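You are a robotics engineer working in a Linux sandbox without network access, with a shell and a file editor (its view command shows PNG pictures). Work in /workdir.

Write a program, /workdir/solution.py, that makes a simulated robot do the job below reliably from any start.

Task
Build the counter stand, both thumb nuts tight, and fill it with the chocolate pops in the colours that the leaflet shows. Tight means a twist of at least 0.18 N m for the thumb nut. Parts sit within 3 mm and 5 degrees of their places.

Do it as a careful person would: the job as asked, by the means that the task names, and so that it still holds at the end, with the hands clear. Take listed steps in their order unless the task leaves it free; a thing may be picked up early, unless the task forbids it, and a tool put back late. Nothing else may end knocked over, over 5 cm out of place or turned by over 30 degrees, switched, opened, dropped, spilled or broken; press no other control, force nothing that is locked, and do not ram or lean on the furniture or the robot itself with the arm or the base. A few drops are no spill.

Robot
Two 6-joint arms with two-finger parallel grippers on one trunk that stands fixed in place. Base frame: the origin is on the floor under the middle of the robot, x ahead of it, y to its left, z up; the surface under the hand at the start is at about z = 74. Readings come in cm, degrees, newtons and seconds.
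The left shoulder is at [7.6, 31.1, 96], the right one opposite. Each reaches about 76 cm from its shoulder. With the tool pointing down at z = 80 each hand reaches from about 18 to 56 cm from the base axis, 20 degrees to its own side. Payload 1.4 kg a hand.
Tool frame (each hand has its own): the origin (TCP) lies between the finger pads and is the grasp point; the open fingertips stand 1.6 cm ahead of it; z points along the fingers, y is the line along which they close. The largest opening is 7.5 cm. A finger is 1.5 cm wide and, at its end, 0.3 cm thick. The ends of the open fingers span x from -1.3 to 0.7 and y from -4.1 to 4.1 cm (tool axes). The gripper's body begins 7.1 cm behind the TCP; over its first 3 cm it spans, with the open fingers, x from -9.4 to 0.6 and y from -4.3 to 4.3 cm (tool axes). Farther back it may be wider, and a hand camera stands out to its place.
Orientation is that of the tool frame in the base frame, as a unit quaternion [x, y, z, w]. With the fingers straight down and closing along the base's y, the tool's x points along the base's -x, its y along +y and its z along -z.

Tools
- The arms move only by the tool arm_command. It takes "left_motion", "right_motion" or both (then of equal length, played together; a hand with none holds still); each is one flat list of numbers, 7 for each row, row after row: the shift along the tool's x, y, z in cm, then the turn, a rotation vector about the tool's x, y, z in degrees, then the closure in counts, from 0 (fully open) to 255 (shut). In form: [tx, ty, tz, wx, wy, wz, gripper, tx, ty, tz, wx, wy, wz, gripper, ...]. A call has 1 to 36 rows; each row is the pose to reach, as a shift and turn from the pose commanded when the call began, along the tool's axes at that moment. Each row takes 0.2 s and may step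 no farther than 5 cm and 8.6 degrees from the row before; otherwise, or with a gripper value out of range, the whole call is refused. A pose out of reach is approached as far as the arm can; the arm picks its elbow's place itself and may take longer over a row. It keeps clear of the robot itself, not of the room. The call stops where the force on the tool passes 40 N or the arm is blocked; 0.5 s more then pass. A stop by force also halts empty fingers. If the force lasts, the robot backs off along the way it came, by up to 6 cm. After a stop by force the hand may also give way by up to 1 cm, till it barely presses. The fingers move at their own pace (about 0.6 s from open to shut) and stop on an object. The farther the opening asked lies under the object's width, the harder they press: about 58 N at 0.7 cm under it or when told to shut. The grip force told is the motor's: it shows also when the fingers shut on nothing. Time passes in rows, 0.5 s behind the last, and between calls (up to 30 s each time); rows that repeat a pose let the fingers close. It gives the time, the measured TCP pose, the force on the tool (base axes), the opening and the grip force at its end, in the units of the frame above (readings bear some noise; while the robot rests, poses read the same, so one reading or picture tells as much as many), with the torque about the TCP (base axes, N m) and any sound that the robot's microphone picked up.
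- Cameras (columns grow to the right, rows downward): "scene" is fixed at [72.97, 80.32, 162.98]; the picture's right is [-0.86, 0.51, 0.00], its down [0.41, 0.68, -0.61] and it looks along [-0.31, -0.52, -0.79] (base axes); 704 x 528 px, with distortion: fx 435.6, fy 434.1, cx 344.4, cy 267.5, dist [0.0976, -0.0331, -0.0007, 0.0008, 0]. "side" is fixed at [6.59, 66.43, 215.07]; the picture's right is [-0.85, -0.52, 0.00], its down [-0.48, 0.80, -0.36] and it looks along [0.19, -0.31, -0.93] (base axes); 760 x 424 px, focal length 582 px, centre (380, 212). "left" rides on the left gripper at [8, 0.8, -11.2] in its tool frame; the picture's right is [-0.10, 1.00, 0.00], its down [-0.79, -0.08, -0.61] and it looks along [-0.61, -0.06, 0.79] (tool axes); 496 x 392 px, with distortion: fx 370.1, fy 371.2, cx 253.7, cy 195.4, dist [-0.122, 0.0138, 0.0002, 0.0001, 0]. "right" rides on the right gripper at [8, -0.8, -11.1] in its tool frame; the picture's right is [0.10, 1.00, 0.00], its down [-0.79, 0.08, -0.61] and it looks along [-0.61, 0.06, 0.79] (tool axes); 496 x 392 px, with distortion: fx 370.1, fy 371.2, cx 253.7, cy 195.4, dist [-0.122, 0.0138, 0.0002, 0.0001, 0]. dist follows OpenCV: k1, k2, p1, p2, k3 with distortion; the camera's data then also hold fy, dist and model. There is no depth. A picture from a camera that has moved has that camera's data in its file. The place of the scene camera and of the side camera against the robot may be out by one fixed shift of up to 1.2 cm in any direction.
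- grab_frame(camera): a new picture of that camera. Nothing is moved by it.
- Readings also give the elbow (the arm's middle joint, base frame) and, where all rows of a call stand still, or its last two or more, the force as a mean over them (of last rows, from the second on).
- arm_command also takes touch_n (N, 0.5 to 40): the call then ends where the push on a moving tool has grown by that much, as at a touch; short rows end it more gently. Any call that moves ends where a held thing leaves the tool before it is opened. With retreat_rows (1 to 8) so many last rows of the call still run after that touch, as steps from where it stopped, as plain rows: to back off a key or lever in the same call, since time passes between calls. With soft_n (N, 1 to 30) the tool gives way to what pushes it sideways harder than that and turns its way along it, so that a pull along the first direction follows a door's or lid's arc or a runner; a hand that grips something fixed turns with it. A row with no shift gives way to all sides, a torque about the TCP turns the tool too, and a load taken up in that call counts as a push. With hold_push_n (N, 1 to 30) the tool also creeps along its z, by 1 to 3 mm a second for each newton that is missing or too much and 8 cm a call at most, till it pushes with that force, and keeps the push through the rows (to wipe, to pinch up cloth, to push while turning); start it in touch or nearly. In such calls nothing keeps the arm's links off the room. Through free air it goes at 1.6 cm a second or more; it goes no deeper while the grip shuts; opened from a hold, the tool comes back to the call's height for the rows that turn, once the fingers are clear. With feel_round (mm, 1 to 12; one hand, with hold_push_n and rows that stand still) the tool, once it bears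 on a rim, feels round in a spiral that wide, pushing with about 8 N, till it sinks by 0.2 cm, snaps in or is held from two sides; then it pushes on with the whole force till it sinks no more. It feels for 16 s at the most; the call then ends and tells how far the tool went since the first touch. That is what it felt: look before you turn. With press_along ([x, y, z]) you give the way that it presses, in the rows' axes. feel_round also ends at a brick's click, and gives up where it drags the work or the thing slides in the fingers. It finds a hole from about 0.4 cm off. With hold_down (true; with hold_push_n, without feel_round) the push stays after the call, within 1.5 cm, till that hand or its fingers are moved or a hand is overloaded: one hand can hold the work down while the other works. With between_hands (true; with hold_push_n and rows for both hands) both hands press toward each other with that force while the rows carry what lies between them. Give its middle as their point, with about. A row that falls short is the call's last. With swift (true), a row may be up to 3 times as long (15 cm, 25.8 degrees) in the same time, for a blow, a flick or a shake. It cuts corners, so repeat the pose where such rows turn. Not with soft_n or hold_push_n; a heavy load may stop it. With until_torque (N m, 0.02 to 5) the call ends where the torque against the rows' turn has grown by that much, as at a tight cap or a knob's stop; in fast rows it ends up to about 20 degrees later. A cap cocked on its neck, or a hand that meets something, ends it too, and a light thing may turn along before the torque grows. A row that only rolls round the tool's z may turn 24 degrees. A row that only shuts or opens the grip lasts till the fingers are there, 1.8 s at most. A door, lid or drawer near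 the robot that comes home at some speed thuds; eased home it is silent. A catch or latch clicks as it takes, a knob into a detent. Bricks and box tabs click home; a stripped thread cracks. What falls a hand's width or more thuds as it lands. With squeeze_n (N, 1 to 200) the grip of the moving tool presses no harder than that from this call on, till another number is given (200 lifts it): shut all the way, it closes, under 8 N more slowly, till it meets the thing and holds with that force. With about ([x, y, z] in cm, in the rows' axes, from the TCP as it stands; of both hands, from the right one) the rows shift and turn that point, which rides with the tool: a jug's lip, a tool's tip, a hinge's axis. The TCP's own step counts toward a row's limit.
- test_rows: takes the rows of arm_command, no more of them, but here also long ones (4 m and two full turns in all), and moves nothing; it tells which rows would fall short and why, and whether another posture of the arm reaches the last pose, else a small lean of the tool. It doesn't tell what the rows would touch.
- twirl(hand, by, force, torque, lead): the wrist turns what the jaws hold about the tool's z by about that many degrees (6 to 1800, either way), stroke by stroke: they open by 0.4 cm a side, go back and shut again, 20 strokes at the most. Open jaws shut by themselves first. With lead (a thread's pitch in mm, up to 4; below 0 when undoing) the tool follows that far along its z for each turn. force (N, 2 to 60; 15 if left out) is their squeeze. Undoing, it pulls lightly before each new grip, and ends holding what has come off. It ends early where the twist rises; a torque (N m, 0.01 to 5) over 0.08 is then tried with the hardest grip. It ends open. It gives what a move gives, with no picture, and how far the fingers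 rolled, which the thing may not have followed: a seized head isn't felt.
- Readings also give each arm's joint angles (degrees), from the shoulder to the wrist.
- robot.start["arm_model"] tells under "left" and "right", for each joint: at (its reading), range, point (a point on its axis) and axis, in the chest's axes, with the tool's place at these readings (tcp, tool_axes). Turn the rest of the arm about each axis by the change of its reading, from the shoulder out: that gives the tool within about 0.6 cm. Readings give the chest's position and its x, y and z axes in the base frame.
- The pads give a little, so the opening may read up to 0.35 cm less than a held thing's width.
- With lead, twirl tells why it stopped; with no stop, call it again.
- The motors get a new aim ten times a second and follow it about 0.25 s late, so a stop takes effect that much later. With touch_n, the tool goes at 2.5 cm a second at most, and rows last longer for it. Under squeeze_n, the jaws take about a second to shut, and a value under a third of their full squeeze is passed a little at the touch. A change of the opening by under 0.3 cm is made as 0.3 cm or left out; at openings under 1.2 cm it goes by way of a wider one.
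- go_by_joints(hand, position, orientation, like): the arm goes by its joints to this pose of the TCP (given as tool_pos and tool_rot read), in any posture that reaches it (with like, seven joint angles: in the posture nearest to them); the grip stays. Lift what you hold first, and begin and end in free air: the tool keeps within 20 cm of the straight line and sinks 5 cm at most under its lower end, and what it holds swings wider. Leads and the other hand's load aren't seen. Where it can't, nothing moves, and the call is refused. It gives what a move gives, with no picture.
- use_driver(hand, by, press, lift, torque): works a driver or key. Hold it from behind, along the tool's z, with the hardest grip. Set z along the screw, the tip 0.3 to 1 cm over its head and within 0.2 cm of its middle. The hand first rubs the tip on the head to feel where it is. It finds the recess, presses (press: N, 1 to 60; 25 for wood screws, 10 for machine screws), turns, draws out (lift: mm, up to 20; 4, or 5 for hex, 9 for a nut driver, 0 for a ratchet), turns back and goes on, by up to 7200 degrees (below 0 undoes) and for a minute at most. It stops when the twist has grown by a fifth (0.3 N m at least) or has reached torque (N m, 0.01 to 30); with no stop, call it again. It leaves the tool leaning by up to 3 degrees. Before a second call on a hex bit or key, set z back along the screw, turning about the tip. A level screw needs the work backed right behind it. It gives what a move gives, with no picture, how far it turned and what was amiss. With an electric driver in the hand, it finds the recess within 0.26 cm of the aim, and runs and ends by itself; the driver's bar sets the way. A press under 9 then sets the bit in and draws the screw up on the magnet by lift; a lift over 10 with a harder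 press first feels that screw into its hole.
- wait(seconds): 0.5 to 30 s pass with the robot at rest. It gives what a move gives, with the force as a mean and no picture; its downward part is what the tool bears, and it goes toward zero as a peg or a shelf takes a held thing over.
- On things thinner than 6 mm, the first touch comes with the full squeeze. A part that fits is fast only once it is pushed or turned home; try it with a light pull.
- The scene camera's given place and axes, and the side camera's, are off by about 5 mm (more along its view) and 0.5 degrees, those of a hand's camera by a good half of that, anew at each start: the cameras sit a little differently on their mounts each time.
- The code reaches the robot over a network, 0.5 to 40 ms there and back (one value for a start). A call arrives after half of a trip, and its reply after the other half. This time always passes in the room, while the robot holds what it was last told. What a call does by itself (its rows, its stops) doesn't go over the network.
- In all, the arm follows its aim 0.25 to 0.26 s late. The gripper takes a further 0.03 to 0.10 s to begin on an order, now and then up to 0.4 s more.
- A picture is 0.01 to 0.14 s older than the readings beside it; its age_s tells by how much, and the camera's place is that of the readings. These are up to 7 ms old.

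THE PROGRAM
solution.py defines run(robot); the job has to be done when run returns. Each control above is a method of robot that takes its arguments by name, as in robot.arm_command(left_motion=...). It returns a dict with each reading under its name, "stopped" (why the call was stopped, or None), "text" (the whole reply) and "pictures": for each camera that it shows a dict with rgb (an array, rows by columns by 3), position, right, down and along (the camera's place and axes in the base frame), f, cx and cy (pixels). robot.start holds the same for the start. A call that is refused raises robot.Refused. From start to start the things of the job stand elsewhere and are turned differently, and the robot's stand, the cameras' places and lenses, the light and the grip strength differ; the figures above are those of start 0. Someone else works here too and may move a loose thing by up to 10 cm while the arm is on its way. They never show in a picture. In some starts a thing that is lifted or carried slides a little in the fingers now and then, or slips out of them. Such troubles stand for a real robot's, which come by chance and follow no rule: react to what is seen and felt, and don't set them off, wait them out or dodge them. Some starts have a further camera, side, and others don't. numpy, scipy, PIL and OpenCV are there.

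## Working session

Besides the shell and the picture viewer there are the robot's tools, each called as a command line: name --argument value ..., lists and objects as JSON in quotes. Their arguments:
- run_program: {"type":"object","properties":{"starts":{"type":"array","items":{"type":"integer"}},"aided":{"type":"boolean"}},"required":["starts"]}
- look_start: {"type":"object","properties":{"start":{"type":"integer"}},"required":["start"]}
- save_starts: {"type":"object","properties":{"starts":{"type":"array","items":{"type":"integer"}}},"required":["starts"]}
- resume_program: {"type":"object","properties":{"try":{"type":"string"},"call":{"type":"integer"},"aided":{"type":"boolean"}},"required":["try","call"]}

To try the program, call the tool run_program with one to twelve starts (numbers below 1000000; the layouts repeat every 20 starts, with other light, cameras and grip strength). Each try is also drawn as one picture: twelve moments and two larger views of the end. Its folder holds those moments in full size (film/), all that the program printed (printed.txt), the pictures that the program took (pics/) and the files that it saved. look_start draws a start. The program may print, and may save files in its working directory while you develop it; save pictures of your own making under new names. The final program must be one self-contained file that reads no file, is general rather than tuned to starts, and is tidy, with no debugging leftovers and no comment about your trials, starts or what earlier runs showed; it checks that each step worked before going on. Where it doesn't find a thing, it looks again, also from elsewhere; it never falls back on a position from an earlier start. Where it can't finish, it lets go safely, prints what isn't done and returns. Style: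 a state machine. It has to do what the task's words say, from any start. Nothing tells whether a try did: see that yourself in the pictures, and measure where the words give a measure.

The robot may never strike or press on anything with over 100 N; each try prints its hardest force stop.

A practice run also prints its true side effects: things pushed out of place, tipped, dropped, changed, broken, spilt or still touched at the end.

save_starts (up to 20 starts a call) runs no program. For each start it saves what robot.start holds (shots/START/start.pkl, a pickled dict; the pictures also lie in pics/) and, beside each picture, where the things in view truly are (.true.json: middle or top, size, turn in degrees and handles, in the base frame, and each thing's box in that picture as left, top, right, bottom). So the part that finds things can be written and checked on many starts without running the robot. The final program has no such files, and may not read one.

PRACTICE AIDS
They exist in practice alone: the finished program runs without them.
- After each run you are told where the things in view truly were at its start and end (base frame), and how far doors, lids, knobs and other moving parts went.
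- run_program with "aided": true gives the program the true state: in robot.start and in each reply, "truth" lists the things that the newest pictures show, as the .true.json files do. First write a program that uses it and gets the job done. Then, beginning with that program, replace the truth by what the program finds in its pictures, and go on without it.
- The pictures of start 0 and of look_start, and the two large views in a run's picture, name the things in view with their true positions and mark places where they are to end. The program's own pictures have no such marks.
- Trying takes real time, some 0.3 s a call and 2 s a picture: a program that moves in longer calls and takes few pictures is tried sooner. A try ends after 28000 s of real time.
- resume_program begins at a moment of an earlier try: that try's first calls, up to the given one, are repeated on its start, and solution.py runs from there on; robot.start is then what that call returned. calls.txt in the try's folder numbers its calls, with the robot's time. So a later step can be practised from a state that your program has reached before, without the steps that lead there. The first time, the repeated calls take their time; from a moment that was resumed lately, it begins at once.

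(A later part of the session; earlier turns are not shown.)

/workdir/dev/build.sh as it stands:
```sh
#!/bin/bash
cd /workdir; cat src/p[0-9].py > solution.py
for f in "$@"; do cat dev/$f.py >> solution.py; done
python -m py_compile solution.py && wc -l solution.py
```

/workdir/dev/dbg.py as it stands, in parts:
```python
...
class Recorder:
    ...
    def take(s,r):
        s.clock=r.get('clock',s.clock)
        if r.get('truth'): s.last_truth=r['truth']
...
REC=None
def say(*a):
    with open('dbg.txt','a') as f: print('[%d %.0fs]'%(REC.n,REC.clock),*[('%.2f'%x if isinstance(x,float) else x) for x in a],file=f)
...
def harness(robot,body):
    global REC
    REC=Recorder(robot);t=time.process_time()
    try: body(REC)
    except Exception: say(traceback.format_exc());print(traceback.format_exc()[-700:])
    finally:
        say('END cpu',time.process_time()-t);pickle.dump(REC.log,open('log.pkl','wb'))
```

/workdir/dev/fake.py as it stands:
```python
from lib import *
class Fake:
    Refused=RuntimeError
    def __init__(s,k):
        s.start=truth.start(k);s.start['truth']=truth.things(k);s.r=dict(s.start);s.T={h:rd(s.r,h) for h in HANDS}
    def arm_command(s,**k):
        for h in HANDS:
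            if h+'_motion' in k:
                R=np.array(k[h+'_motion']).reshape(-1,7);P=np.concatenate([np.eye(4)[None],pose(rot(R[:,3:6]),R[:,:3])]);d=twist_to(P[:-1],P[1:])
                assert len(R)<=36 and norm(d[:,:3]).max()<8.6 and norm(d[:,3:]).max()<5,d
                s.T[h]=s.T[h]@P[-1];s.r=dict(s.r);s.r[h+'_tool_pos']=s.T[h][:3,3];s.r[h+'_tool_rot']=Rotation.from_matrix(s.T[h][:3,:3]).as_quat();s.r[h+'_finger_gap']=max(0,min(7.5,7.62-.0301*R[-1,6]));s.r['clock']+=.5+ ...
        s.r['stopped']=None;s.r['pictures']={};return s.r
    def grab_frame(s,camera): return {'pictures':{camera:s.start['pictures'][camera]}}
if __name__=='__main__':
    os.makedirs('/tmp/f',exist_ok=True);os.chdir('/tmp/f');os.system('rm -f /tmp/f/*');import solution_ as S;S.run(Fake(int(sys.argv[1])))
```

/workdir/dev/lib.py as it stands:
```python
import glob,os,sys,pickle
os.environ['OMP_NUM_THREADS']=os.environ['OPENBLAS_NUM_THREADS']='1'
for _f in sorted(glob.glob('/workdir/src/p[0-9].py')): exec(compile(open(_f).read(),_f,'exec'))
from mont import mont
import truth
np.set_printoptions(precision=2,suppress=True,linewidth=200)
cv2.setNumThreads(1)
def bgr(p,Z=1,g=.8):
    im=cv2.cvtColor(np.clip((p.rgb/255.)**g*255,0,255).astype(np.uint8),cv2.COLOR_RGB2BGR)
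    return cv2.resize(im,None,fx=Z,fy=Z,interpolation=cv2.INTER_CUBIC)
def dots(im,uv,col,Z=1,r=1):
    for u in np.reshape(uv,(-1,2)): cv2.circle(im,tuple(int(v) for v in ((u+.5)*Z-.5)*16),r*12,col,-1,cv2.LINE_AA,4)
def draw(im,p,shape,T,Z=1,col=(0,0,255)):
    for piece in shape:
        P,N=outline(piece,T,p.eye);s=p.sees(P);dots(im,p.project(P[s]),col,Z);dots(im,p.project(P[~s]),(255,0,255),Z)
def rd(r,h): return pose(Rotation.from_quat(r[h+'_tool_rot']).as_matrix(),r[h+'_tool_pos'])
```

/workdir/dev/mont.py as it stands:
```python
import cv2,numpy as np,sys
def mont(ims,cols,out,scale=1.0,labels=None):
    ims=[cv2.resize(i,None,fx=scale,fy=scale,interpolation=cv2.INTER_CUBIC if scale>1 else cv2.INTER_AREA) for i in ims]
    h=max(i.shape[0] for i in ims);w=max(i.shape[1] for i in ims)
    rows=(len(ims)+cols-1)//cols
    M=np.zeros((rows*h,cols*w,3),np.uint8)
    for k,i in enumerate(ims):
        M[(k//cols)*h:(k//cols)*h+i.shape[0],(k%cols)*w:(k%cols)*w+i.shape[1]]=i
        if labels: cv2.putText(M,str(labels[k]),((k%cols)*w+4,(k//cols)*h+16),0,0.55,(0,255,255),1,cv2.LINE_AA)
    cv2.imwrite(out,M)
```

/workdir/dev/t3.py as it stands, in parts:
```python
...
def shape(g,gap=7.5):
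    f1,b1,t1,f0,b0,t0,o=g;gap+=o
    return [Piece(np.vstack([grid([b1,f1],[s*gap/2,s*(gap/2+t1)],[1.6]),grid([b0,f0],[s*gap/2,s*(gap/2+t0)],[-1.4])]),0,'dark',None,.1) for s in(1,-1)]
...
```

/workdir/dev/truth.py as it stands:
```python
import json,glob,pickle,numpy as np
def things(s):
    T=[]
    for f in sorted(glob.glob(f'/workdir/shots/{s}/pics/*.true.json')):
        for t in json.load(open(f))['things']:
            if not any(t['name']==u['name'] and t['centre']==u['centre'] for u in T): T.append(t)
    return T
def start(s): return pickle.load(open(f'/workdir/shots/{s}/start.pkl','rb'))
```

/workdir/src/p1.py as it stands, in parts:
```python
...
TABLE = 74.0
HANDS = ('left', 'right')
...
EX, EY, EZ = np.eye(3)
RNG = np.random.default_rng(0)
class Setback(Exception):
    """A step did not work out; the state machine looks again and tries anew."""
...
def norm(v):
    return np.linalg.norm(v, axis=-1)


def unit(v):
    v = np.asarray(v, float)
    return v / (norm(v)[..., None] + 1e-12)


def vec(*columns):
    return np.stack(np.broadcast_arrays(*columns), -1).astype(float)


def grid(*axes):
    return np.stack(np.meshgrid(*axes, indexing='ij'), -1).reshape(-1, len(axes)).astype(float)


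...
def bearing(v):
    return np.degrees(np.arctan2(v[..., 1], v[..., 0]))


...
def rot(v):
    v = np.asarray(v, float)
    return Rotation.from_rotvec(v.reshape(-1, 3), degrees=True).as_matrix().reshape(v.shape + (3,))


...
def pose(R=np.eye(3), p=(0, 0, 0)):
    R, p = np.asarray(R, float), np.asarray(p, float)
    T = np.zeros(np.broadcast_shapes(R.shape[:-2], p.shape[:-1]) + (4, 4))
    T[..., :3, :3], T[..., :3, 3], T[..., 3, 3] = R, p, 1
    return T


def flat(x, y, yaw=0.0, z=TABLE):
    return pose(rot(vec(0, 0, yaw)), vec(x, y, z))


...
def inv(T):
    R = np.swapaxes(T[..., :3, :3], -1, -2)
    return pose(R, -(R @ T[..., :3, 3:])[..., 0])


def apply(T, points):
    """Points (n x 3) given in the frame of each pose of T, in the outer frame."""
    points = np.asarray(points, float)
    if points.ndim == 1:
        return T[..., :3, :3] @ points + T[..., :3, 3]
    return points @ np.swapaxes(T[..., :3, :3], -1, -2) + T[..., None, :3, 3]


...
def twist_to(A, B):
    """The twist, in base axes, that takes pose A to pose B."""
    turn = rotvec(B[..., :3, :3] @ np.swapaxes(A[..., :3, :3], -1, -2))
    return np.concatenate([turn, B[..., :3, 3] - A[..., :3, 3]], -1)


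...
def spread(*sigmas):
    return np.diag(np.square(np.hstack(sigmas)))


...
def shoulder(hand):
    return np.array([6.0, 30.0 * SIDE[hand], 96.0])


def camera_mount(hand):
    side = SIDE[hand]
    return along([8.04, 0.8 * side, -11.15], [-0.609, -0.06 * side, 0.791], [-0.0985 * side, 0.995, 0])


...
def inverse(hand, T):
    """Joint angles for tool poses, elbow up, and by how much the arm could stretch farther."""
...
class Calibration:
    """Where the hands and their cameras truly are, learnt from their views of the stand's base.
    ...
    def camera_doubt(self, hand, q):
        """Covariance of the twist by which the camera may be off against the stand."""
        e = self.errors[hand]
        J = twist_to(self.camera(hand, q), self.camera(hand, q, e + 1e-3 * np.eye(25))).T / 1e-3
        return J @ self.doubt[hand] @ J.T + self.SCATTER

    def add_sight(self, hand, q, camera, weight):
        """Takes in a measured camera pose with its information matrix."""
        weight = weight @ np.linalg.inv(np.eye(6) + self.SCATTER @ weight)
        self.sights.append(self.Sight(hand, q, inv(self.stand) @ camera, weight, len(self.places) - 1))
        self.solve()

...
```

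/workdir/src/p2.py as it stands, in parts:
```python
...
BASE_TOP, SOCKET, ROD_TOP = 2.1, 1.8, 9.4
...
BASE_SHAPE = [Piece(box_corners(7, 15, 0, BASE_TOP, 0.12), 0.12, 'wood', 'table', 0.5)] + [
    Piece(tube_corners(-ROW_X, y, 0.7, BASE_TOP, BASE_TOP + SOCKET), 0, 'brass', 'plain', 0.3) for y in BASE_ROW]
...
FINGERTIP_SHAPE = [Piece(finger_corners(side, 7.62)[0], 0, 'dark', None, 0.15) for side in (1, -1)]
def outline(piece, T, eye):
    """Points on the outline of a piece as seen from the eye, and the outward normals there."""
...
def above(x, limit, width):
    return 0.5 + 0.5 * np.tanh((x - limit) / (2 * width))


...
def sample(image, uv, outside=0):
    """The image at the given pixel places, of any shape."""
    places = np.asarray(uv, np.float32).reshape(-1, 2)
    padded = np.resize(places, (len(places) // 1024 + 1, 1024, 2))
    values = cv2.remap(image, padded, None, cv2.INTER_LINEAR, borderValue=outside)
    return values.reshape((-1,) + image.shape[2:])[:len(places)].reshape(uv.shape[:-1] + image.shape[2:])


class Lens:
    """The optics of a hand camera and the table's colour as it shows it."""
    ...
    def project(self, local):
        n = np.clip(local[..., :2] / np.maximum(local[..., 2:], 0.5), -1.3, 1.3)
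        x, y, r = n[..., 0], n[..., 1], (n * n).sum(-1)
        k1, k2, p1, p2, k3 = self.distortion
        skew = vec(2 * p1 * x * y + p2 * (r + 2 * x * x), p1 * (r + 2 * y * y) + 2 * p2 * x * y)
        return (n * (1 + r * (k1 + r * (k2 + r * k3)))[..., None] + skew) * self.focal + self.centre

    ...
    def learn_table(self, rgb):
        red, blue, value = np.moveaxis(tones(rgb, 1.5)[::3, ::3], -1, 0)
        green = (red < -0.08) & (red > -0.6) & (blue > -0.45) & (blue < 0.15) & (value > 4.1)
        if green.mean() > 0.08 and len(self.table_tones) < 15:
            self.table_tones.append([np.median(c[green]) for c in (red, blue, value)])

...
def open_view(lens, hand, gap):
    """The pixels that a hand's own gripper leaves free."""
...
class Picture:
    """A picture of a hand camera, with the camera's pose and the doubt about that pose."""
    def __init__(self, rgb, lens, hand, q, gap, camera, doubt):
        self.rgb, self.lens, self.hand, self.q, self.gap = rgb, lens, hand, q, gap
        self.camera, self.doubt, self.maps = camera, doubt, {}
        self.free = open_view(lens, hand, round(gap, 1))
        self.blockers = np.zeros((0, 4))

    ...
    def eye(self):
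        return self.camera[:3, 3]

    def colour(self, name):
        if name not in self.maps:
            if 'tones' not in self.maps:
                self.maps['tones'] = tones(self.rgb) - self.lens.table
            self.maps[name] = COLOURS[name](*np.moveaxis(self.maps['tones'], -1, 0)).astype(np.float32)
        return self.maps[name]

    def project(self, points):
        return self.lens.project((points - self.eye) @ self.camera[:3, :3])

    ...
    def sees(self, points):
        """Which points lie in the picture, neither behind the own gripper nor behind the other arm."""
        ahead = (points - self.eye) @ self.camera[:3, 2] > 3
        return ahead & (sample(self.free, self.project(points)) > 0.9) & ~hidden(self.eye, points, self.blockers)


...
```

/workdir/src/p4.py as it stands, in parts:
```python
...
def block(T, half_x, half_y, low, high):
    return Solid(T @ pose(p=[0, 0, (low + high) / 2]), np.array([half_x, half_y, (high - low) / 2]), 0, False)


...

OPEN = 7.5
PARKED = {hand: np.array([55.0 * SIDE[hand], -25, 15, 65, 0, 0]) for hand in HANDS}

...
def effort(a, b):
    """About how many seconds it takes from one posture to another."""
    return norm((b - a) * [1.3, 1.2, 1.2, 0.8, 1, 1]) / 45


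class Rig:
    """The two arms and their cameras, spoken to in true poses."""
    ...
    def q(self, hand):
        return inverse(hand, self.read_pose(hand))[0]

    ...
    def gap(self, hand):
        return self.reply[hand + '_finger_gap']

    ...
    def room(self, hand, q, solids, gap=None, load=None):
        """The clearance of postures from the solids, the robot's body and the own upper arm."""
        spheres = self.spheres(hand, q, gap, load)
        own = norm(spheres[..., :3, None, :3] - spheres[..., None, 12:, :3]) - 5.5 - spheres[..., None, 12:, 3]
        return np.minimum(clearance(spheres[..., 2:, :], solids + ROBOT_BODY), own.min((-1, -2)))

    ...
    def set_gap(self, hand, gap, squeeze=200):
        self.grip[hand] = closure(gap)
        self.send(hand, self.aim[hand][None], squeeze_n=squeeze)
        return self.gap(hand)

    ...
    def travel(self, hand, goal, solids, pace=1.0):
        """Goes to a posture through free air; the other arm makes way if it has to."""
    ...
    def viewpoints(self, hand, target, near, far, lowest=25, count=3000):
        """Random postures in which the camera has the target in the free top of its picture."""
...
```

```bash
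cd /workdir/runs/006_start0; ls; cut -c1-200 dbg.txt | sed 's/\], \[/ /g'; wc -l /workdir/src/*.py
```

```text
cal.pkl
calls.txt
d0004_cal.jpg
d0019_cal.jpg
dbg.txt
film
film.png
freeleft.png
freeright.png
log.pkl
pics
printed.txt
servo.pkl
solution.py
[0 0s] read 1299
[1 0s] fingers 0.68 [-0.08  0.09 -0.11  0.42 -0.08 -0.41]
[4 3s] look left 261 296 [-0.6   2.64  2.01 -0.41 -0.08  0.65]
[6 8s] look left 193 234 [-1.06  0.2  -0.44  0.17  0.55 -0.27]
[8 11s] look left 166 231 [ 0.29  0.12 -0.16 -0.12 -0.08 -0.02]
[10 14s] look left 194 224 [ 0.47  0.25 -0.12 -0.07  0.03 -0.15]
[12 20s] look left 183 220 [-0.   -0.04 -0.06 -0.14 -0.16 -0.03]
[14 22s] look left 185 230 [0.17 0.05 0.01 0.1  0.05 0.07]
[16 27s] fingers 0.67 [-0.    0.03  0.17 -0.12  0.03 -0.17]
[19 31s] look right 177 330 [-3.15  0.3   2.36  0.18  3.15 -1.15]
[21 36s] look right 150 262 [-1.67 -0.35 -0.76 -0.36  1.35  0.19]
[23 38s] look right 189 317 [-0.15 -0.37 -0.28 -0.1   0.06  0.19]
[25 41s] look right 51 282 [ 0.64  0.24 -0.96 -0.41  0.48  0.86]
[27 43s] look right 53 250 [-0.87 -0.19  0.03  0.1  -0.76 -0.27]
[29 50s] look right 216 304 [-0.1   1.4   0.2   0.46  0.49  0.17]
[30 54s] [array([42.88, 18.72,  0.55])] {'left': array([-0.06,  0.12,  0.08,  2.71,  0.1 , -1.91,  0.01,  0.  ,  0.05,  0.02,  0.18, -0.94, -0.35, -0.22, -2.46, -0.37, -0.06,  0.01,  0.03, -0.05, -0. 
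[42 65s] 0 [2.6 0.6 0.6 0.3 0.7 1.  0.8] desc [[0.1, -0.3, -2.0 1.0, -0.7, -5.2 -0.3, 0.1, -9.1 -0.4, 0.1, -15.7]]
[54 75s] 0 [0.9 0.7 0.8 0.6 0.6 0.4 0.4] desc [[1.0, 0.6, -3.3 1.6, 0.6, -6.6 1.8, 1.6, -11.2 1.2, 0.4, -15.2]]
[66 85s] 0 [1.4 0.3 0.2 0.5 0.5 0.7 1.8] desc [[0.8, -1.8, -1.0 1.5, -2.0, -2.3 0.9, -1.8, -6.9 1.7, -1.6, -9.8]]
[78 96s] 0 [1.1 1.2 0.4 1.2 1.6 0.5 1.3] desc [[-1.2, 0.0, -3.8 -1.2, -0.1, -7.3 -1.9, -0.8, -11.7 -1.0, -0.0, -15.7]]
[90 106s] 0 [2.  0.4 0.3 0.8 0.7 0.1 0.1] desc [[1.5, -0.7, 0.3 0.8, -0.5, -3.9 0.6, 0.4, -7.9 1.0, 0.0, -11.9]]
[102 117s] 1 [0.9 0.8 0.7 0.5 0.5 0.7 0.6] desc [[0.7, 0.2, -3.4 0.1, -0.5, -7.5 0.3, -0.4, -11.3 0.2, -0.2, -14.7]]
[114 126s] 1 [1.2 2.3 0.4 0.8 0.6 0.6 0.9] desc [[-0.1, -0.1, -2.3 0.8, -0.8, -5.0 0.6, -1.2, -9.0 0.5, -0.1, -13.2]]
[126 137s] 1 [1.7 1.9 0.2 0.1 0.2 0.6 0.9] desc [[-0.5, -0.2, -2.1 0.4, -1.6, -5.0 0.5, -1.1, -8.9 -0.1, -0.1, -13.4]]
[138 147s] 1 [0.2 0.7 0.2 0.2 0.9 0.9 0.8] desc [[0.4, -0.2, -3.8 0.6, 0.3, -7.2 0.1, -0.2, -10.0 1.0, -0.6, -12.8]]
[150 158s] 1 [0.8 0.3 0.2 0.1 0.1 0.7 0.7] desc [[-0.5, 0.5, -2.1 0.2, 0.5, -5.0 1.3, 0.9, -7.3 1.3, 0.2, -11.2]]
[162 172s] 2 [1.9 0.3 0.2 0.7 0.9 0.5 0.6] desc [[-0.0, -1.4, -2.5 -0.3, -1.5, -5.3 0.3, -1.1, -7.8 0.8, -1.1, -12.2]]
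[174 185s] 2 [1.1 1.9 1.1 0.  0.  0.1 0.6] desc [[0.4, -0.4, -3.4 -0.0, -0.6, -6.1 1.0, -0.8, -9.6 0.4, -0.2, -14.0]]
[186 198s] 2 [1.2 0.7 0.4 0.4 0.4 1.8 1.3] desc [[1.3, 0.2, -2.4 1.9, 0.3, -4.6 2.4, -0.0, -7.8 1.9, 0.6, -11.9]]
[198 212s] 2 [0.7 0.7 0.5 0.4 1.1 0.7 0.8] desc [[-1.5, -0.6, -3.8 -1.3, -0.4, -6.9 -1.1, -0.4, -10.4 -0.4, -0.3, -13.3]]
[210 225s] 2 [1.1 0.5 0.4 0.3 0.7 0.9 0.4] desc [[1.0, 0.6, -2.8 0.5, -0.3, -6.4 1.0, -0.1, -10.7 0.5, -0.1, -15.4]]
[222 239s] 3 [0.9 1.2 0.5 0.8 1.8 0.6 0.9] desc [[1.1, 0.2, -2.2 2.1, -0.1, -5.0 1.3, -0.0, -9.7 1.1, -0.2, -13.7]]
[234 254s] 3 [0.2 0.8 1.  0.4 2.  0.2 0.6] desc [[1.3, 0.1, -1.8 1.5, 0.1, -5.4 1.0, 0.6, -10.2 0.7, 0.4, -14.3]]
[246 268s] 3 [1.  0.2 0.2 0.1 0.4 0.7 0.8] desc [[0.5, 0.6, -3.2 -0.1, 0.5, -7.8 -0.5, 0.4, -11.6 -0.8, 0.6, -15.5]]
[258 283s] 3 [1.2 0.7 0.6 1.3 0.9 0.6 0.4] desc [[0.6, -1.2, 0.4 -0.3, -0.5, -3.4 -0.2, -1.4, -7.1 -0.7, -1.2, -11.1]]
[270 298s] 3 [0.2 1.7 1.1 0.6 0.2 0.3 0.3] desc [[-0.4, -0.4, -3.1 0.3, -0.7, -6.4 -0.1, -0.3, -9.9 0.2, -0.1, -15.3]]
[270 298s] END cpu 5.07
  273 /workdir/src/p1.py
  307 /workdir/src/p2.py
  274 /workdir/src/p4.py
  854 total
```

```bash
cd /workdir/dev; python -c "
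from lib import *
d='../runs/006_start0/'
mont([cv2.resize(cv2.imread(d+f),(620,490)) for f in('d0004_cal.jpg','d0019_cal.jpg','freeleft.png')],3,'../v/a.png')
"; grep -a 'array' ../runs/006_start0/dbg.txt | cut -c1-700
```

```text
[30 54s] [array([42.88, 18.72,  0.55])] {'left': array([-0.06,  0.12,  0.08,  2.71,  0.1 , -1.91,  0.01,  0.  ,  0.05,  0.02,  0.18, -0.94, -0.35, -0.22, -2.46, -0.37, -0.06,  0.01,  0.03, -0.05, -0.  , -0.1 ,  0.39, -0.07, -0.37]), 'right': array([ 0.04,  0.06,  0.02,  4.03, -1.11, -1.62,  0.01,  0.  ,  0.04,  0.02,  0.03, -0.74,  0.2 ,  0.22,  2.46, -0.49, -0.1 , -0.07,  0.08, -0.21, -0.04,  0.07, -0.14, -0.05, -0.11])}
```

View /workdir/v/a.png

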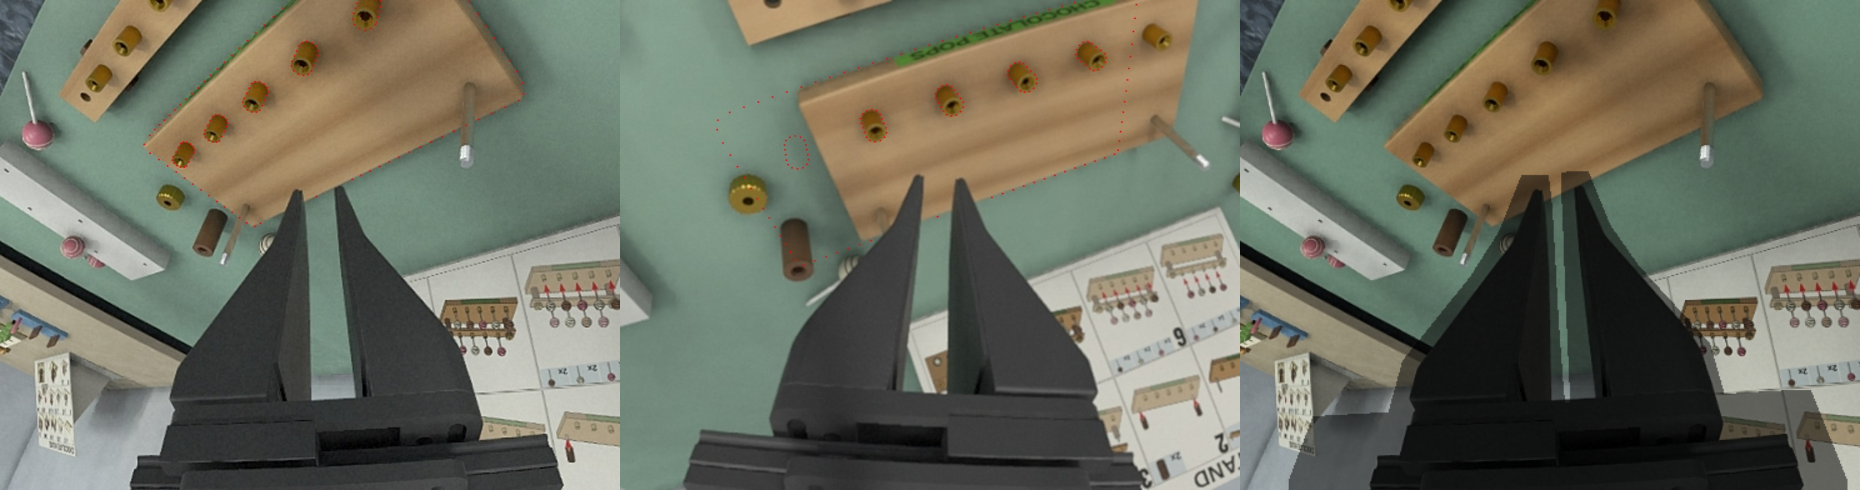

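```bash
cd /workdir/src; cat > p3.py <<'E'

# ------------------------------------------------------------------------------ finding things

class Overhead:
    """A grid over a part of the table, onto which pictures are laid as if seen from above."""

    def __init__(self, low, high, step=0.4):
        self.x, self.y, self.step = np.arange(low[0], high[0], step), np.arange(low[1], high[1], step), step

    @classmethod
    def around(cls, point, radius, step=0.4):
        return cls(point[:2] - radius, point[:2] + radius, step)

    def points(self, height):
        return vec(self.x[:, None], self.y, TABLE + height)

    def lay(self, pictures, paint, height):
        """The mean of paint(picture) in the plane at that height, and how much each cell was seen."""
        points = self.points(height).astype(np.float32)
        total, seen = 0, np.zeros(points.shape[:2], np.float32)
        for picture in pictures:
            local = (points - picture.eye.astype(np.float32)) @ picture.camera[:3, :3].astype(np.float32)
            inside = (np.abs(local[..., :2]) < 0.85 * local[..., 2:]).all(-1) & (local[..., 2] < 80)
            uv, weight = np.full(seen.shape + (2,), -9, np.float32), np.zeros_like(seen)
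            uv[inside] = picture.lens.project(local[inside])
            weight[inside] = np.minimum(40 / norm(local[inside]), 1.3) ** 2
            weight *= cv2.remap(picture.free, uv, None, cv2.INTER_NEAREST)
            total = total + np.atleast_3d(cv2.remap(paint(picture), uv, None, cv2.INTER_LINEAR)) * weight[..., None]
            seen += weight
        return total / (seen[..., None] + 1e-3), seen

    def stencil(self, pattern, size, yaw=0.0):
        """A pattern(x, y) on cells of this grid, turned by yaw."""
        steps = np.arange(-int(size / self.step), int(size / self.step) + 1) * self.step
        local = vec(steps[:, None], steps, 0) @ rot(yaw * EZ)
        return pattern(local[..., 0], local[..., 1]).astype(np.float32)

    def match(self, evidence, pattern, size, yaws):
        """Where a pattern of ones and minus ones fits evidence between -1 and 1 best, and how well."""
        best = (-1, None)
        for yaw in yaws:
            stencil = self.stencil(pattern, size, yaw)
            for sign in (1, -1):
                stencil[sign * stencil > 0] /= 2 * (sign * stencil > 0).sum()
            scores = cv2.filter2D(evidence.astype(np.float32), -1, stencil, borderType=cv2.BORDER_CONSTANT)
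            i, j = np.unravel_index(scores.argmax(), scores.shape)
            best = max(best, (scores[i, j], flat(self.x[i], self.y[j], yaw)), key=lambda found: found[0])
        return best


def rectangle(half_x, half_y, rim=1.6):
    def pattern(x, y):
        out = np.maximum(np.abs(x) - half_x, np.abs(y) - half_y)
        return 1.0 * (out < -0.2) - ((out > 0.4) & (out < rim))
    return pattern


def woodwork(picture):
    return np.maximum(picture.colour('wood'), picture.colour('brass'))


def match_stand(pictures, view, yaws=np.arange(-90, 90, 4)):
    """The pose of the stand's base, to about a centimetre, and how well it matches."""
    wood, seen = view.lay(pictures, woodwork, BASE_TOP)
    score, T = view.match((2 * wood[..., 0] - 1) * (seen > 0.1), rectangle(7, 15, 2.5), 20, yaws)

    def brass_in_front(T):
        strip = apply(T, grid(np.arange(-6.5, -1.5, 0.3), np.arange(-13, 13, 0.3), [BASE_TOP + SOCKET / 2]))
        return sum(sample(p.colour('brass') * p.free, p.project(strip)).sum() for p in pictures)

    return score, max(T, T @ pose(rot(180 * EZ)), key=brass_in_front)

E
cat > p6.py <<'E'

# ------------------------------------------------------------------------------------ the scene

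class Scene:
    """What is known of the table, and the looking that it takes to know it."""

    def __init__(self, rig):
        self.rig, self.calibration = rig, rig.calibration
        self.pictures = []

    @property
    def stand(self):
        return self.calibration.stand

    def unexplored(self):
        """Solids that fill all the room that things not yet found may take."""
        front = self.stand[0, 3] + 14 if self.calibration.places else 50
        return [block(flat(60, 20), 60, 100, 0, 12), block(flat(front, 20) @ pose(rot(30 * EY), 20 * EX), 20, 100, 0, 32)]

    def look(self, hand):
        """A picture from where the hand is. What it shows of the stand improves the calibration."""
        picture = self.rig.picture(hand)
        if not self.calibration.places:
            return picture
        stand, camera, doubt = self.stand, picture.camera, picture.doubt
        sigma = np.sqrt(np.diag(doubt))
        reach = 3 + 14 * norm(sigma[:3]) + 28 * norm(sigma[3:])
        if reach > 25:
            yaws = self.calibration.places[-1][2] + np.arange(-16, 17, 2)
            picture.camera = stand @ inv(match_stand([picture], Overhead.around(stand[:3, 3], 28), yaws)[1]) @ camera
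        seen, weight, agree = fit_camera(picture, BASE_SHAPE, stand, min(reach, 25))
        if agree.sum() > (150 if reach > 25 else 50) and agree.mean() > (0.62 if reach > 25 else 0.45):
            self.calibration.add_sight(hand, picture.q, seen, weight)
            picture.camera = self.stand @ inv(stand) @ picture.camera
            picture.on_stand = inv(self.stand) @ picture.camera
        else:
            picture.camera, picture.doubt = camera, doubt
        return picture

    def look_from(self, hand, postures, merits, solids):
        """Goes to the best of the postures that is free, and looks."""
        for index in np.argsort(-merits)[:200].reshape(-1):
            if self.rig.room(hand, postures[index], solids) > 1.5:
                self.rig.travel(hand, postures[index], solids)
                return self.look(hand)
        raise Setback('no place to look from')

    def measure_fingers(self, hand):
        """Learns from the open fingertips how the camera sits on the hand."""
        self.rig.set_gap(hand, OPEN)
        picture = self.rig.picture(hand)
        picture.camera, picture.doubt = camera_mount(hand), spread(Calibration.SIGMA[19:])
        picture.free, picture.blockers = np.ones_like(picture.free), picture.blockers[:0]
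        seen, weight, agree = fit_camera(picture, FINGERTIP_SHAPE, np.eye(4), 20)
        if agree.mean() > 0.45:
            weight = weight @ np.linalg.inv(np.eye(6) + spread([0.1] * 3, [0.05] * 3) @ weight)
            self.calibration.finger_sights[hand].append((twist_to(camera_mount(hand), seen), weight))
        self.rig.set_gap(hand, SHUT)

    def find_stand(self):
        """Looks over the table, with each hand in turn, until one picture shows the whole base."""
        target = np.array([46.0, 20, TABLE])
        for attempt in range(12):
            hand = HANDS[attempt % 2]
            postures, cameras = self.rig.viewpoints(hand, target, 42, 52, 55)
            merits = 3 * np.abs(cameras[:, 1, 0]) - effort(self.rig.q(hand), postures)
            picture = self.look_from(hand, postures, merits, self.unexplored())
            score, T = match_stand([picture], Overhead([15, -50], [85, 90], 0.5))
            if score > 0.72:
                self.calibration.places.append(np.array([T[0, 3], T[1, 3], bearing(T[:3, 0])]))
                return
            target = T[:3, 3] if score > 0.4 and attempt % 3 != 2 else RNG.uniform([35, -15, TABLE], [58, 55, TABLE])
        raise Setback('the base of the stand was not found')

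    def share_in_view(self, hand, cameras, points):
        """Which points each camera pose would have in the free part of its picture."""
        lens, local = self.rig.lenses[hand], apply(inv(cameras), points)
        return (sample(open_view(lens, hand, round(self.rig.gap(hand), 1)), lens.project(local)) > 0.9) & (local[..., 2] > 5)

    def calibrate(self, hand, count=6):
        """Views of the base from postures that differ widely."""
        for _ in range(count + 6):
            done = [s.q for s in self.calibration.sights if s.hand == hand]
            if len(done) >= count:
                return
            postures, cameras = self.rig.viewpoints(hand, apply(self.stand, 2 * EZ), 27 if len(done) > 1 else 38, 46, 45)
            whole = self.share_in_view(hand, cameras, apply(self.stand, grid([-9, 0, 9], [-17, -6, 6, 17], [2]))).mean(1)
            novelty = np.min([norm((postures - q) * [0, 1, 1, 1, 1, 0.6]) for q in done], 0) if done else 0
            merits = novelty - 14 * effort(self.rig.q(hand), postures) + (60 if len(done) > 1 else 200) * whole
            self.pictures.append(self.look_from(hand, postures, merits, self.unexplored()))
        raise Setback('the %s camera could not make out the base' % hand)

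    def cells(self):
        """Points all over the part of the table that the arms can reach."""
        cells = grid(np.arange(-22, 31, 3), np.arange(-60, 61, 3), [TABLE + 1.5]) + self.stand[:3, 3] * [1, 1, 0]
        return cells[np.min([norm((cells - shoulder(hand))[:, :2]) for hand in HANDS], 0) < 76]

    def sweep(self, cells, solids, pictures, times=2):
        """Takes more pictures until the cells have been seen well so many times."""
        def shown(hand, cameras):
            lines = cameras[:, None, :3, 3] - cells
            return self.share_in_view(hand, cameras, cells) & (norm(lines) < 58) & (unit(lines)[..., 2] > 0.55)

        need = times - sum((shown(p.hand, p.camera[None])[0] for p in pictures), np.zeros(len(cells)))
        for _ in range(30):
            if (need > 0).mean() < 0.01:
                return
            options = []
            for hand in HANDS:
                targets = cells[RNG.choice(np.flatnonzero(need > 0), 1500)]
                postures, cameras = self.rig.viewpoints(hand, targets, 30, 50, 40, 1500)
                free = self.rig.room(hand, postures, solids) > 1.5
                gains = shown(hand, cameras[free]) @ np.clip(need, 0, 2)
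                options.append((hand, postures[free], gains / (3 + effort(self.rig.q(hand), postures[free]))))
            hand, postures, merits = max(options, key=lambda option: option[2].max(initial=0))
            if merits.max(initial=0) < 0.002 * len(cells):
                return
            pictures.append(self.look_from(hand, postures, merits, solids))
            need -= shown(hand, pictures[-1].camera[None])[0]

E
python - <<'E'
s=open('p4.py').read()
s=s.replace("OPEN = 7.5\n","OPEN, SHUT = 7.5, 0.4\n")
open('p4.py','w').write(s)
s=open('p2.py').read()
s=s.replace("self.blockers = np.zeros((0, 4))","self.blockers, self.on_stand = np.zeros((0, 4)), None")
open('p2.py','w').write(s)
E
cat > /workdir/dev/x6.py <<'E'
def dump_pics(P): return [dict(rgb=cv2.imencode('.png',p.rgb)[1],hand=p.hand,q=p.q,gap=p.gap,camera=p.camera,doubt=p.doubt,blockers=p.blockers,on_stand=p.on_stand) for p in P]
_fc=fit_camera
def fit_camera(p,shape,T,reach):
    C=p.camera;r=_fc(p,shape,T,reach);say('cam',p.hand,'reach %d'%reach,r[2].sum(),len(r[2]),twist_to(C,p.camera));return r
_ms=match_stand
def match_stand(*a):
    r=_ms(*a);say('match',float(r[0]),r[1][:2,3],float(bearing(r[1][:3,0])));return r
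def body(robot):
    g=Rig(robot);sc=Scene(g)
    for h in HANDS: sc.measure_fingers(h)
    sc.find_stand()
    for h in HANDS: sc.calibrate(h)
    say('sweep');sc.sweep(sc.cells(),sc.unexplored(),sc.pictures)
    c=g.calibration;T=[]
    for n,k,r in REC.log:
        for t in r.get('truth') or []:
            if not any(t['name']==u['name'] and norm(np.subtract(t['centre'],u['centre']))<.5 for u in T): T.append(t)
    pickle.dump(dict(pics=dump_pics(sc.pictures),errors=c.errors,doubt=c.doubt,places=c.places,sights=[tuple(s) for s in c.sights],fs=c.finger_sights,lens={h:g.lenses[h].__dict__ for h in HANDS},truth=T),open('survey.pkl','wb'))
    print(len(sc.pictures),'pictures',c.places)
def run(robot): harness(robot,body)
E
cd /workdir/dev; ./build.sh dbg x6; cat > t4.py <<'E'
from lib import *
L=pickle.load(open('../runs/006_start0/log.pkl','rb'));last=L[0][2];cal=Calibration()
for n,k,r in L[:31]:
    if 'left_tool_pos' in r: last=r
    if n!='grab_frame': continue
    h=k['camera'];d=dict(r['pictures'][h]);d['rgb']=cv2.imdecode(d['rgb'],1);l=Lens(d);l.learn_table(d['rgb']);q=inverse(h,rd(last,h))[0]
    p=Picture(d['rgb'],l,h,q,last[h+'_finger_gap'],cal.camera(h,q),None);s,T=match_stand([p],Overhead([15,-50],[85,90],.5));print(h,'%.2f'%s,T[:2,3],bearing(T[:3,0]).round())
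E
python t4.py; python fake.py 0; tail -12 /tmp/f/dbg.txt | cut -c1-200
```

```text
1104 solution.py
left 0.60 [43.5 23. ] -2.0
left 0.76 [45. 22.] -2.0
left 0.58 [44.5 23. ] -6.0
left 0.61 [44.5 23. ] -2.0
left 0.57 [45.  21.5] 2.0
left 0.56 [45. 20.] 2.0
left 0.54 [43.5 17. ] 2.0
right 0.31 [39.5 15. ] 90.0
right 0.66 [45.  24.5] -6.0
right 0.60 [45. 32.] -2.0
right 0.71 [43.5 25. ] -2.0
right 0.56 [46. 35.] -2.0
right 0.74 [42.5 21.5] -2.0
right 0.65 [44.5 23. ] -2.0
Traceback (most recent call last):
  File "/workdir/dev/solution_.py", line 1081, in harness
    try: body(REC)
         ~~~~^^^^^
  File "/workdir/dev/solution_.py", line 1095, in body
    sc.find_stand()
    ~~~~~~~~~~~~~^^
  File "/workdir/dev/solution_.py", line 993, in find_stand
    picture = self.look_from(hand, postures, merits, self.unexplored())
  File "/workdir/dev/solution_.py", line 972, in look_from
    raise Setback('no place to look from')
solution_.Setback: no place to look from

    try: body(REC)
         ~~~~^^^^^
  File "/workdir/dev/solution_.py", line 1095, in body
    sc.find_stand()
    ~~~~~~~~~~~~~^^
  File "/workdir/dev/solution_.py", line 993, in find_stand
    picture = self.look_from(hand, postures, merits, self.unexplored())
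  File "/workdir/dev/solution_.py", line 972, in look_from
    raise Setback('no place to look from')
solution_.Setback: no place to look from

[22 29s] END cpu 1.22
```

```bash
cd /workdir/dev; cat >> t4.py <<'E'
ims=[]
for n,k,r in L[:31]:
    if 'left_tool_pos' in r: last=r
    if n!='grab_frame': continue
    h=k['camera'];d=dict(r['pictures'][h]);d['rgb']=cv2.imdecode(d['rgb'],1);l=Lens(d);l.learn_table(d['rgb']);q=inverse(h,rd(last,h))[0]
    p=Picture(d['rgb'],l,h,q,last[h+'_finger_gap'],cal.camera(h,q),None);V=Overhead([25,-10],[75,55],.2)
    a,s=V.lay([p],lambda p:p.rgb[...,::-1].astype(np.float32),2.1);b,s=V.lay([p],woodwork,2.1)
    ims.append(np.vstack([a,np.repeat(b,3,2)*255]).astype(np.uint8))
mont(ims[2:],6,'../v/a.png',.9)
E
python t4.py >/dev/null
```

```text
(no output)
```

View /workdir/v/a.png

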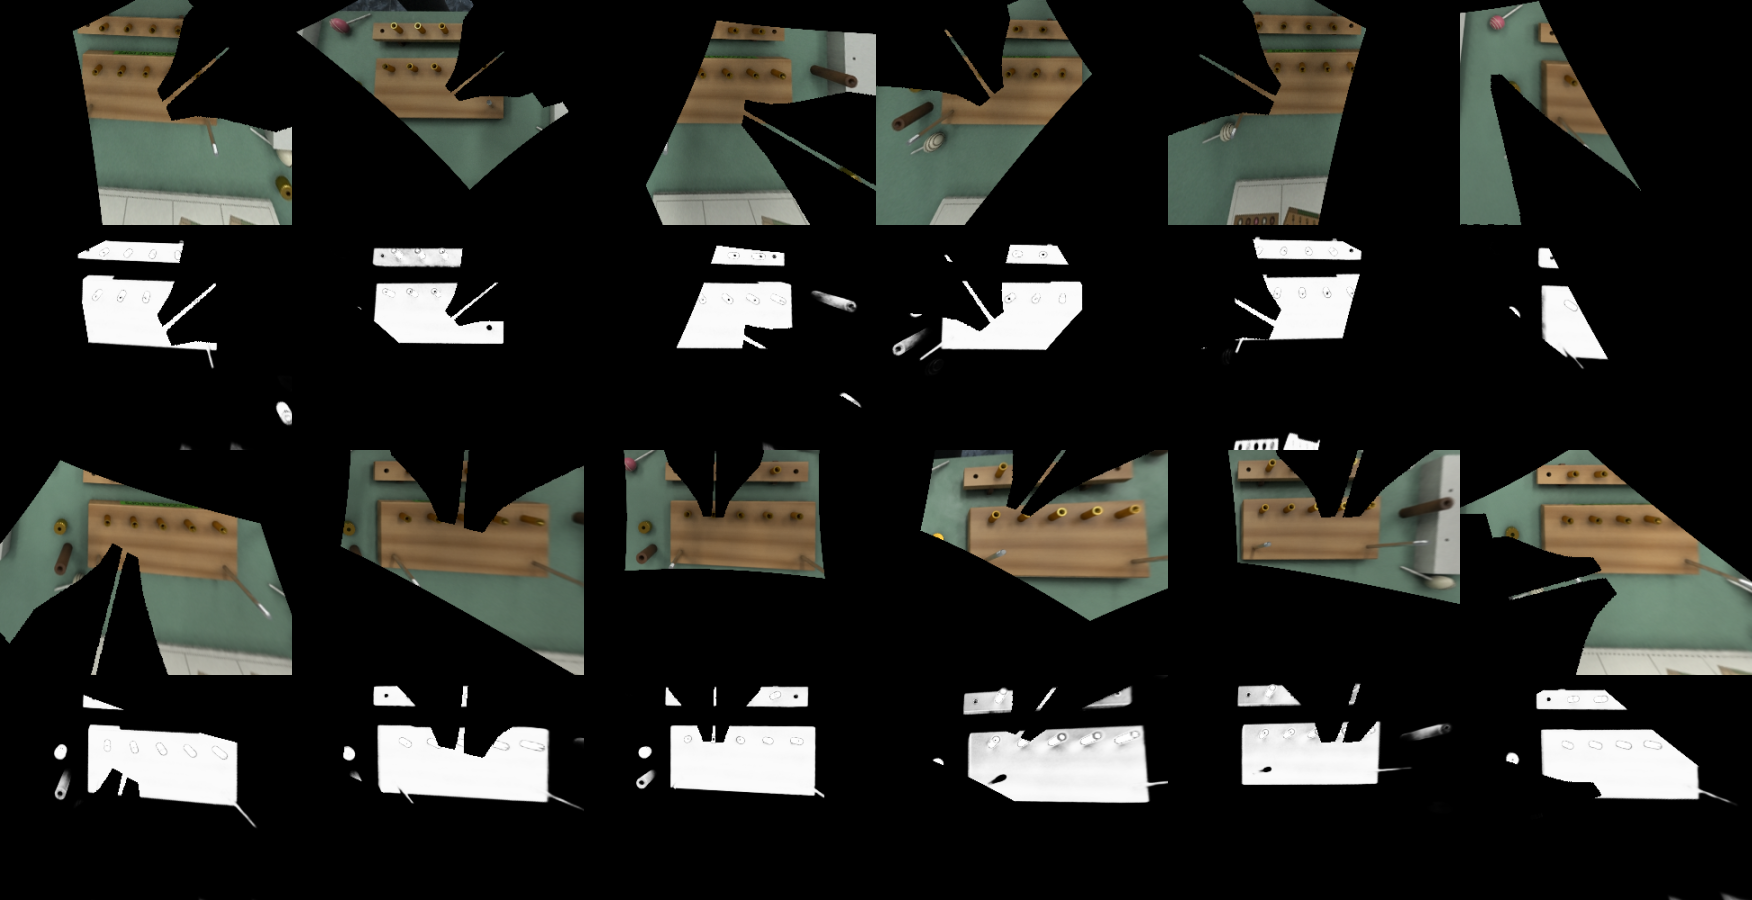

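```bash
cd /workdir/src; python - <<'E'
s=open('p6.py').read()
a=s.index("    def look(self, hand):");b=s.index("    def measure_fingers")
s=s[:a]+'''    def look(self, hand):
        picture = self.rig.picture(hand)
        if self.calibration.places:
            self.register(picture)
        return picture

    def register(self, picture):
        """Fits a picture to the base of the stand, which also improves the calibration."""
        stand, camera, doubt = self.stand, picture.camera, picture.doubt
        sigma = np.sqrt(np.diag(doubt))
        reach = 3 + 14 * norm(sigma[:3]) + 28 * norm(sigma[3:])
        unsure = reach > 22
        if unsure:
            picture.camera = aim_at_base(picture, stand)
        seen, weight, agree = fit_camera(picture, BASE_SHAPE, stand, min(reach, 22))
        if agree.sum() < (150 if unsure else 50) or agree.mean() < (0.65 if unsure else 0.45):
            picture.camera, picture.doubt = camera, doubt
            return False
        picture.on_stand = inv(stand) @ picture.camera
        self.calibration.add_sight(picture.hand, picture.q, seen, weight)
        picture.camera = self.stand @ picture.on_stand
        return True

    def look_from(self, hand, postures, merits, solids):
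        """Goes to the best of the postures that is free, and looks."""
        ranked = postures[np.argsort(-merits)]
        for first in range(0, len(ranked), 50):
            batch = ranked[first:first + 50]
            for posture in batch[self.rig.room(hand, batch, solids) > 1.5][:1]:
                self.rig.travel(hand, posture, solids)
                return self.look(hand)
        raise Setback('no place to look from')

'''+s[b:]
a=s.index("    def find_stand");b=s.index("    def share_in_view")
s=s[:a]+'''    def base_views(self, hand, T, near):
        """Postures that look at a base at T, with merits for seeing all of it from above."""
        postures, cameras = self.rig.viewpoints(hand, apply(T, 2 * EZ), near, 48, 40)
        whole = self.share_in_view(hand, cameras, apply(T, grid([-9, 0, 9], [-18, -6, 6, 18], [2]))).mean(1)
        return postures, whole + unit(cameras[:, :3, 3] - T[:3, 3])[:, 2]

    def find_stand(self):
        """Looks over the table until one picture shows the base well."""
        guess = flat(46, 20)
        for attempt in range(12):
            hand = min(HANDS, key=lambda h: norm(shoulder(h) - guess[:3, 3]))
            postures, merits = self.base_views(hand, guess, 40)
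            picture = self.look_from(hand, postures, 10 * merits - effort(self.rig.q(hand), postures), self.unexplored())
            score, T = match_stand([picture], Overhead([15, -50], [85, 90], 0.5))
            if score > 0.65:
                self.calibration.places.append(np.array([T[0, 3], T[1, 3], bearing(T[:3, 0])]))
                if self.register(picture):
                    return
                self.calibration.places.pop()
            guess = T if score > 0.3 and attempt % 3 != 2 else flat(*RNG.uniform([36, -15], [54, 55]))
        raise Setback('the base of the stand was not found')

'''+s[b:]
a=s.index("            postures, cameras = self.rig.viewpoints(hand, apply(self.stand, 2 * EZ), 27");b=s.index("            self.pictures.append(self.look_from")
s=s[:a]+'''            postures, merits = self.base_views(hand, self.stand, 27 if len(done) > 1 else 38)
            novelty = np.min([norm((postures - q) * [0, 1, 1, 1, 1, 0.6]) for q in done], 0) if done else 0
            merits = novelty - 14 * effort(self.rig.q(hand), postures) + (50 if len(done) > 1 else 200) * merits
'''+s[b:]
open('p6.py','w').write(s)
s=open('p3.py').read()
s+='''
def aim_at_base(picture, stand, reach=90):
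    """The picture's camera, turned so that the base at the given pose covers the wood that it shows."""
    area = np.zeros(np.add(picture.free.shape, 2 * reach), np.float32)
    rim = picture.project(outline(BASE_SHAPE[0], stand, picture.eye)[0])
    cv2.fillPoly(area, [(rim + reach).astype(np.int32)], 1)
    scores = cv2.matchTemplate(area, (2 * woodwork(picture) - 1) * picture.free, cv2.TM_CCORR)
    right, down = np.degrees((reach - np.array(cv2.minMaxLoc(scores)[3])) / picture.lens.focal)
    return picture.camera @ pose(rot([down, -right, 0]))

'''
open('p3.py','w').write(s)
E
cd ../dev; ./build.sh dbg x6; cat > t5.py <<'E'
from lib import *
L=pickle.load(open('../runs/006_start0/log.pkl','rb'));last=L[0][2]
class G: pass
for n,k,r in L[:31]:
    if 'left_tool_pos' in r: last=r
    if n!='grab_frame': continue
    g=G();g.calibration=cal=Calibration();cal.places.append(np.array([44.3,21.6,1]));sc=Scene(g)
    h=k['camera'];d=dict(r['pictures'][h]);d['rgb']=cv2.imdecode(d['rgb'],1);l=Lens(d);l.learn_table(d['rgb']);q=inverse(h,rd(last,h))[0]
    p=Picture(d['rgb'],l,h,q,last[h+'_finger_gap'],cal.camera(h,q),cal.camera_doubt(h,q));C=p.camera;ok=sc.register(p);print(h,ok,twist_to(C,cal.camera(h,q)) if 0 else twist_to(C,flat(44.3,21.6,1)@p.on_stand) if ok else '')
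E
python t5.py
```

```text
1125 solution.py
left True [-1.45  1.42  2.18 -0.06 -0.75  0.65]
left True [-0.6   2.7   1.99 -0.37 -0.08  0.65]
left True [-3.41  2.38  0.97  1.15  0.35  0.39]
left True [-0.92  2.27  1.31  0.9   0.23  0.54]
left True [ 0.49  1.77  1.84  0.48 -0.13  0.04]
left True [-0.09  1.71  1.28  0.26  0.69 -0.69]
left True [ 0.1  -0.07  0.42  0.44 -3.74  0.63]
right False 
right True [-4.83  0.13  1.41  1.04 -1.04 -0.79]
right True [-5.87 -0.81  0.25  1.12  0.23 -0.21]
right True [-5.76 -0.37  1.28  1.06  0.32 -0.8 ]
right True [-6.68  2.71  2.29  0.36 -0.28 -1.39]
right True [-2.24 -1.76  0.72  1.56  0.71  1.74]
right True [-3.05  1.61  0.33  1.57  0.3  -0.82]
```

```bash
cd /workdir/src; python - <<'E'
s=open('p6.py').read()
s=s.replace('''        if agree.sum() < (150 if unsure else 50) or agree.mean() < (0.65 if unsure else 0.45):
''','''        ends = picture.sees(apply(stand, grid([-5, 0, 5], [-16, 16], [1]))).reshape(3, 2).any(0).all()
        if agree.sum() < 50 or agree.mean() < 0.45 or unsure and not (ends and agree.mean() > 0.65):
''')
open('p6.py','w').write(s)
E
cd ../dev; ./build.sh dbg x6; python t5.py | cut -c1-12 | tr '\n' ' '
```

```text
1126 solution.py
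left False  left True [- left False  left True [- left False  left True [- left False  right False  right True [ right True [ right True [ right True [ right True [ right True [ 
```

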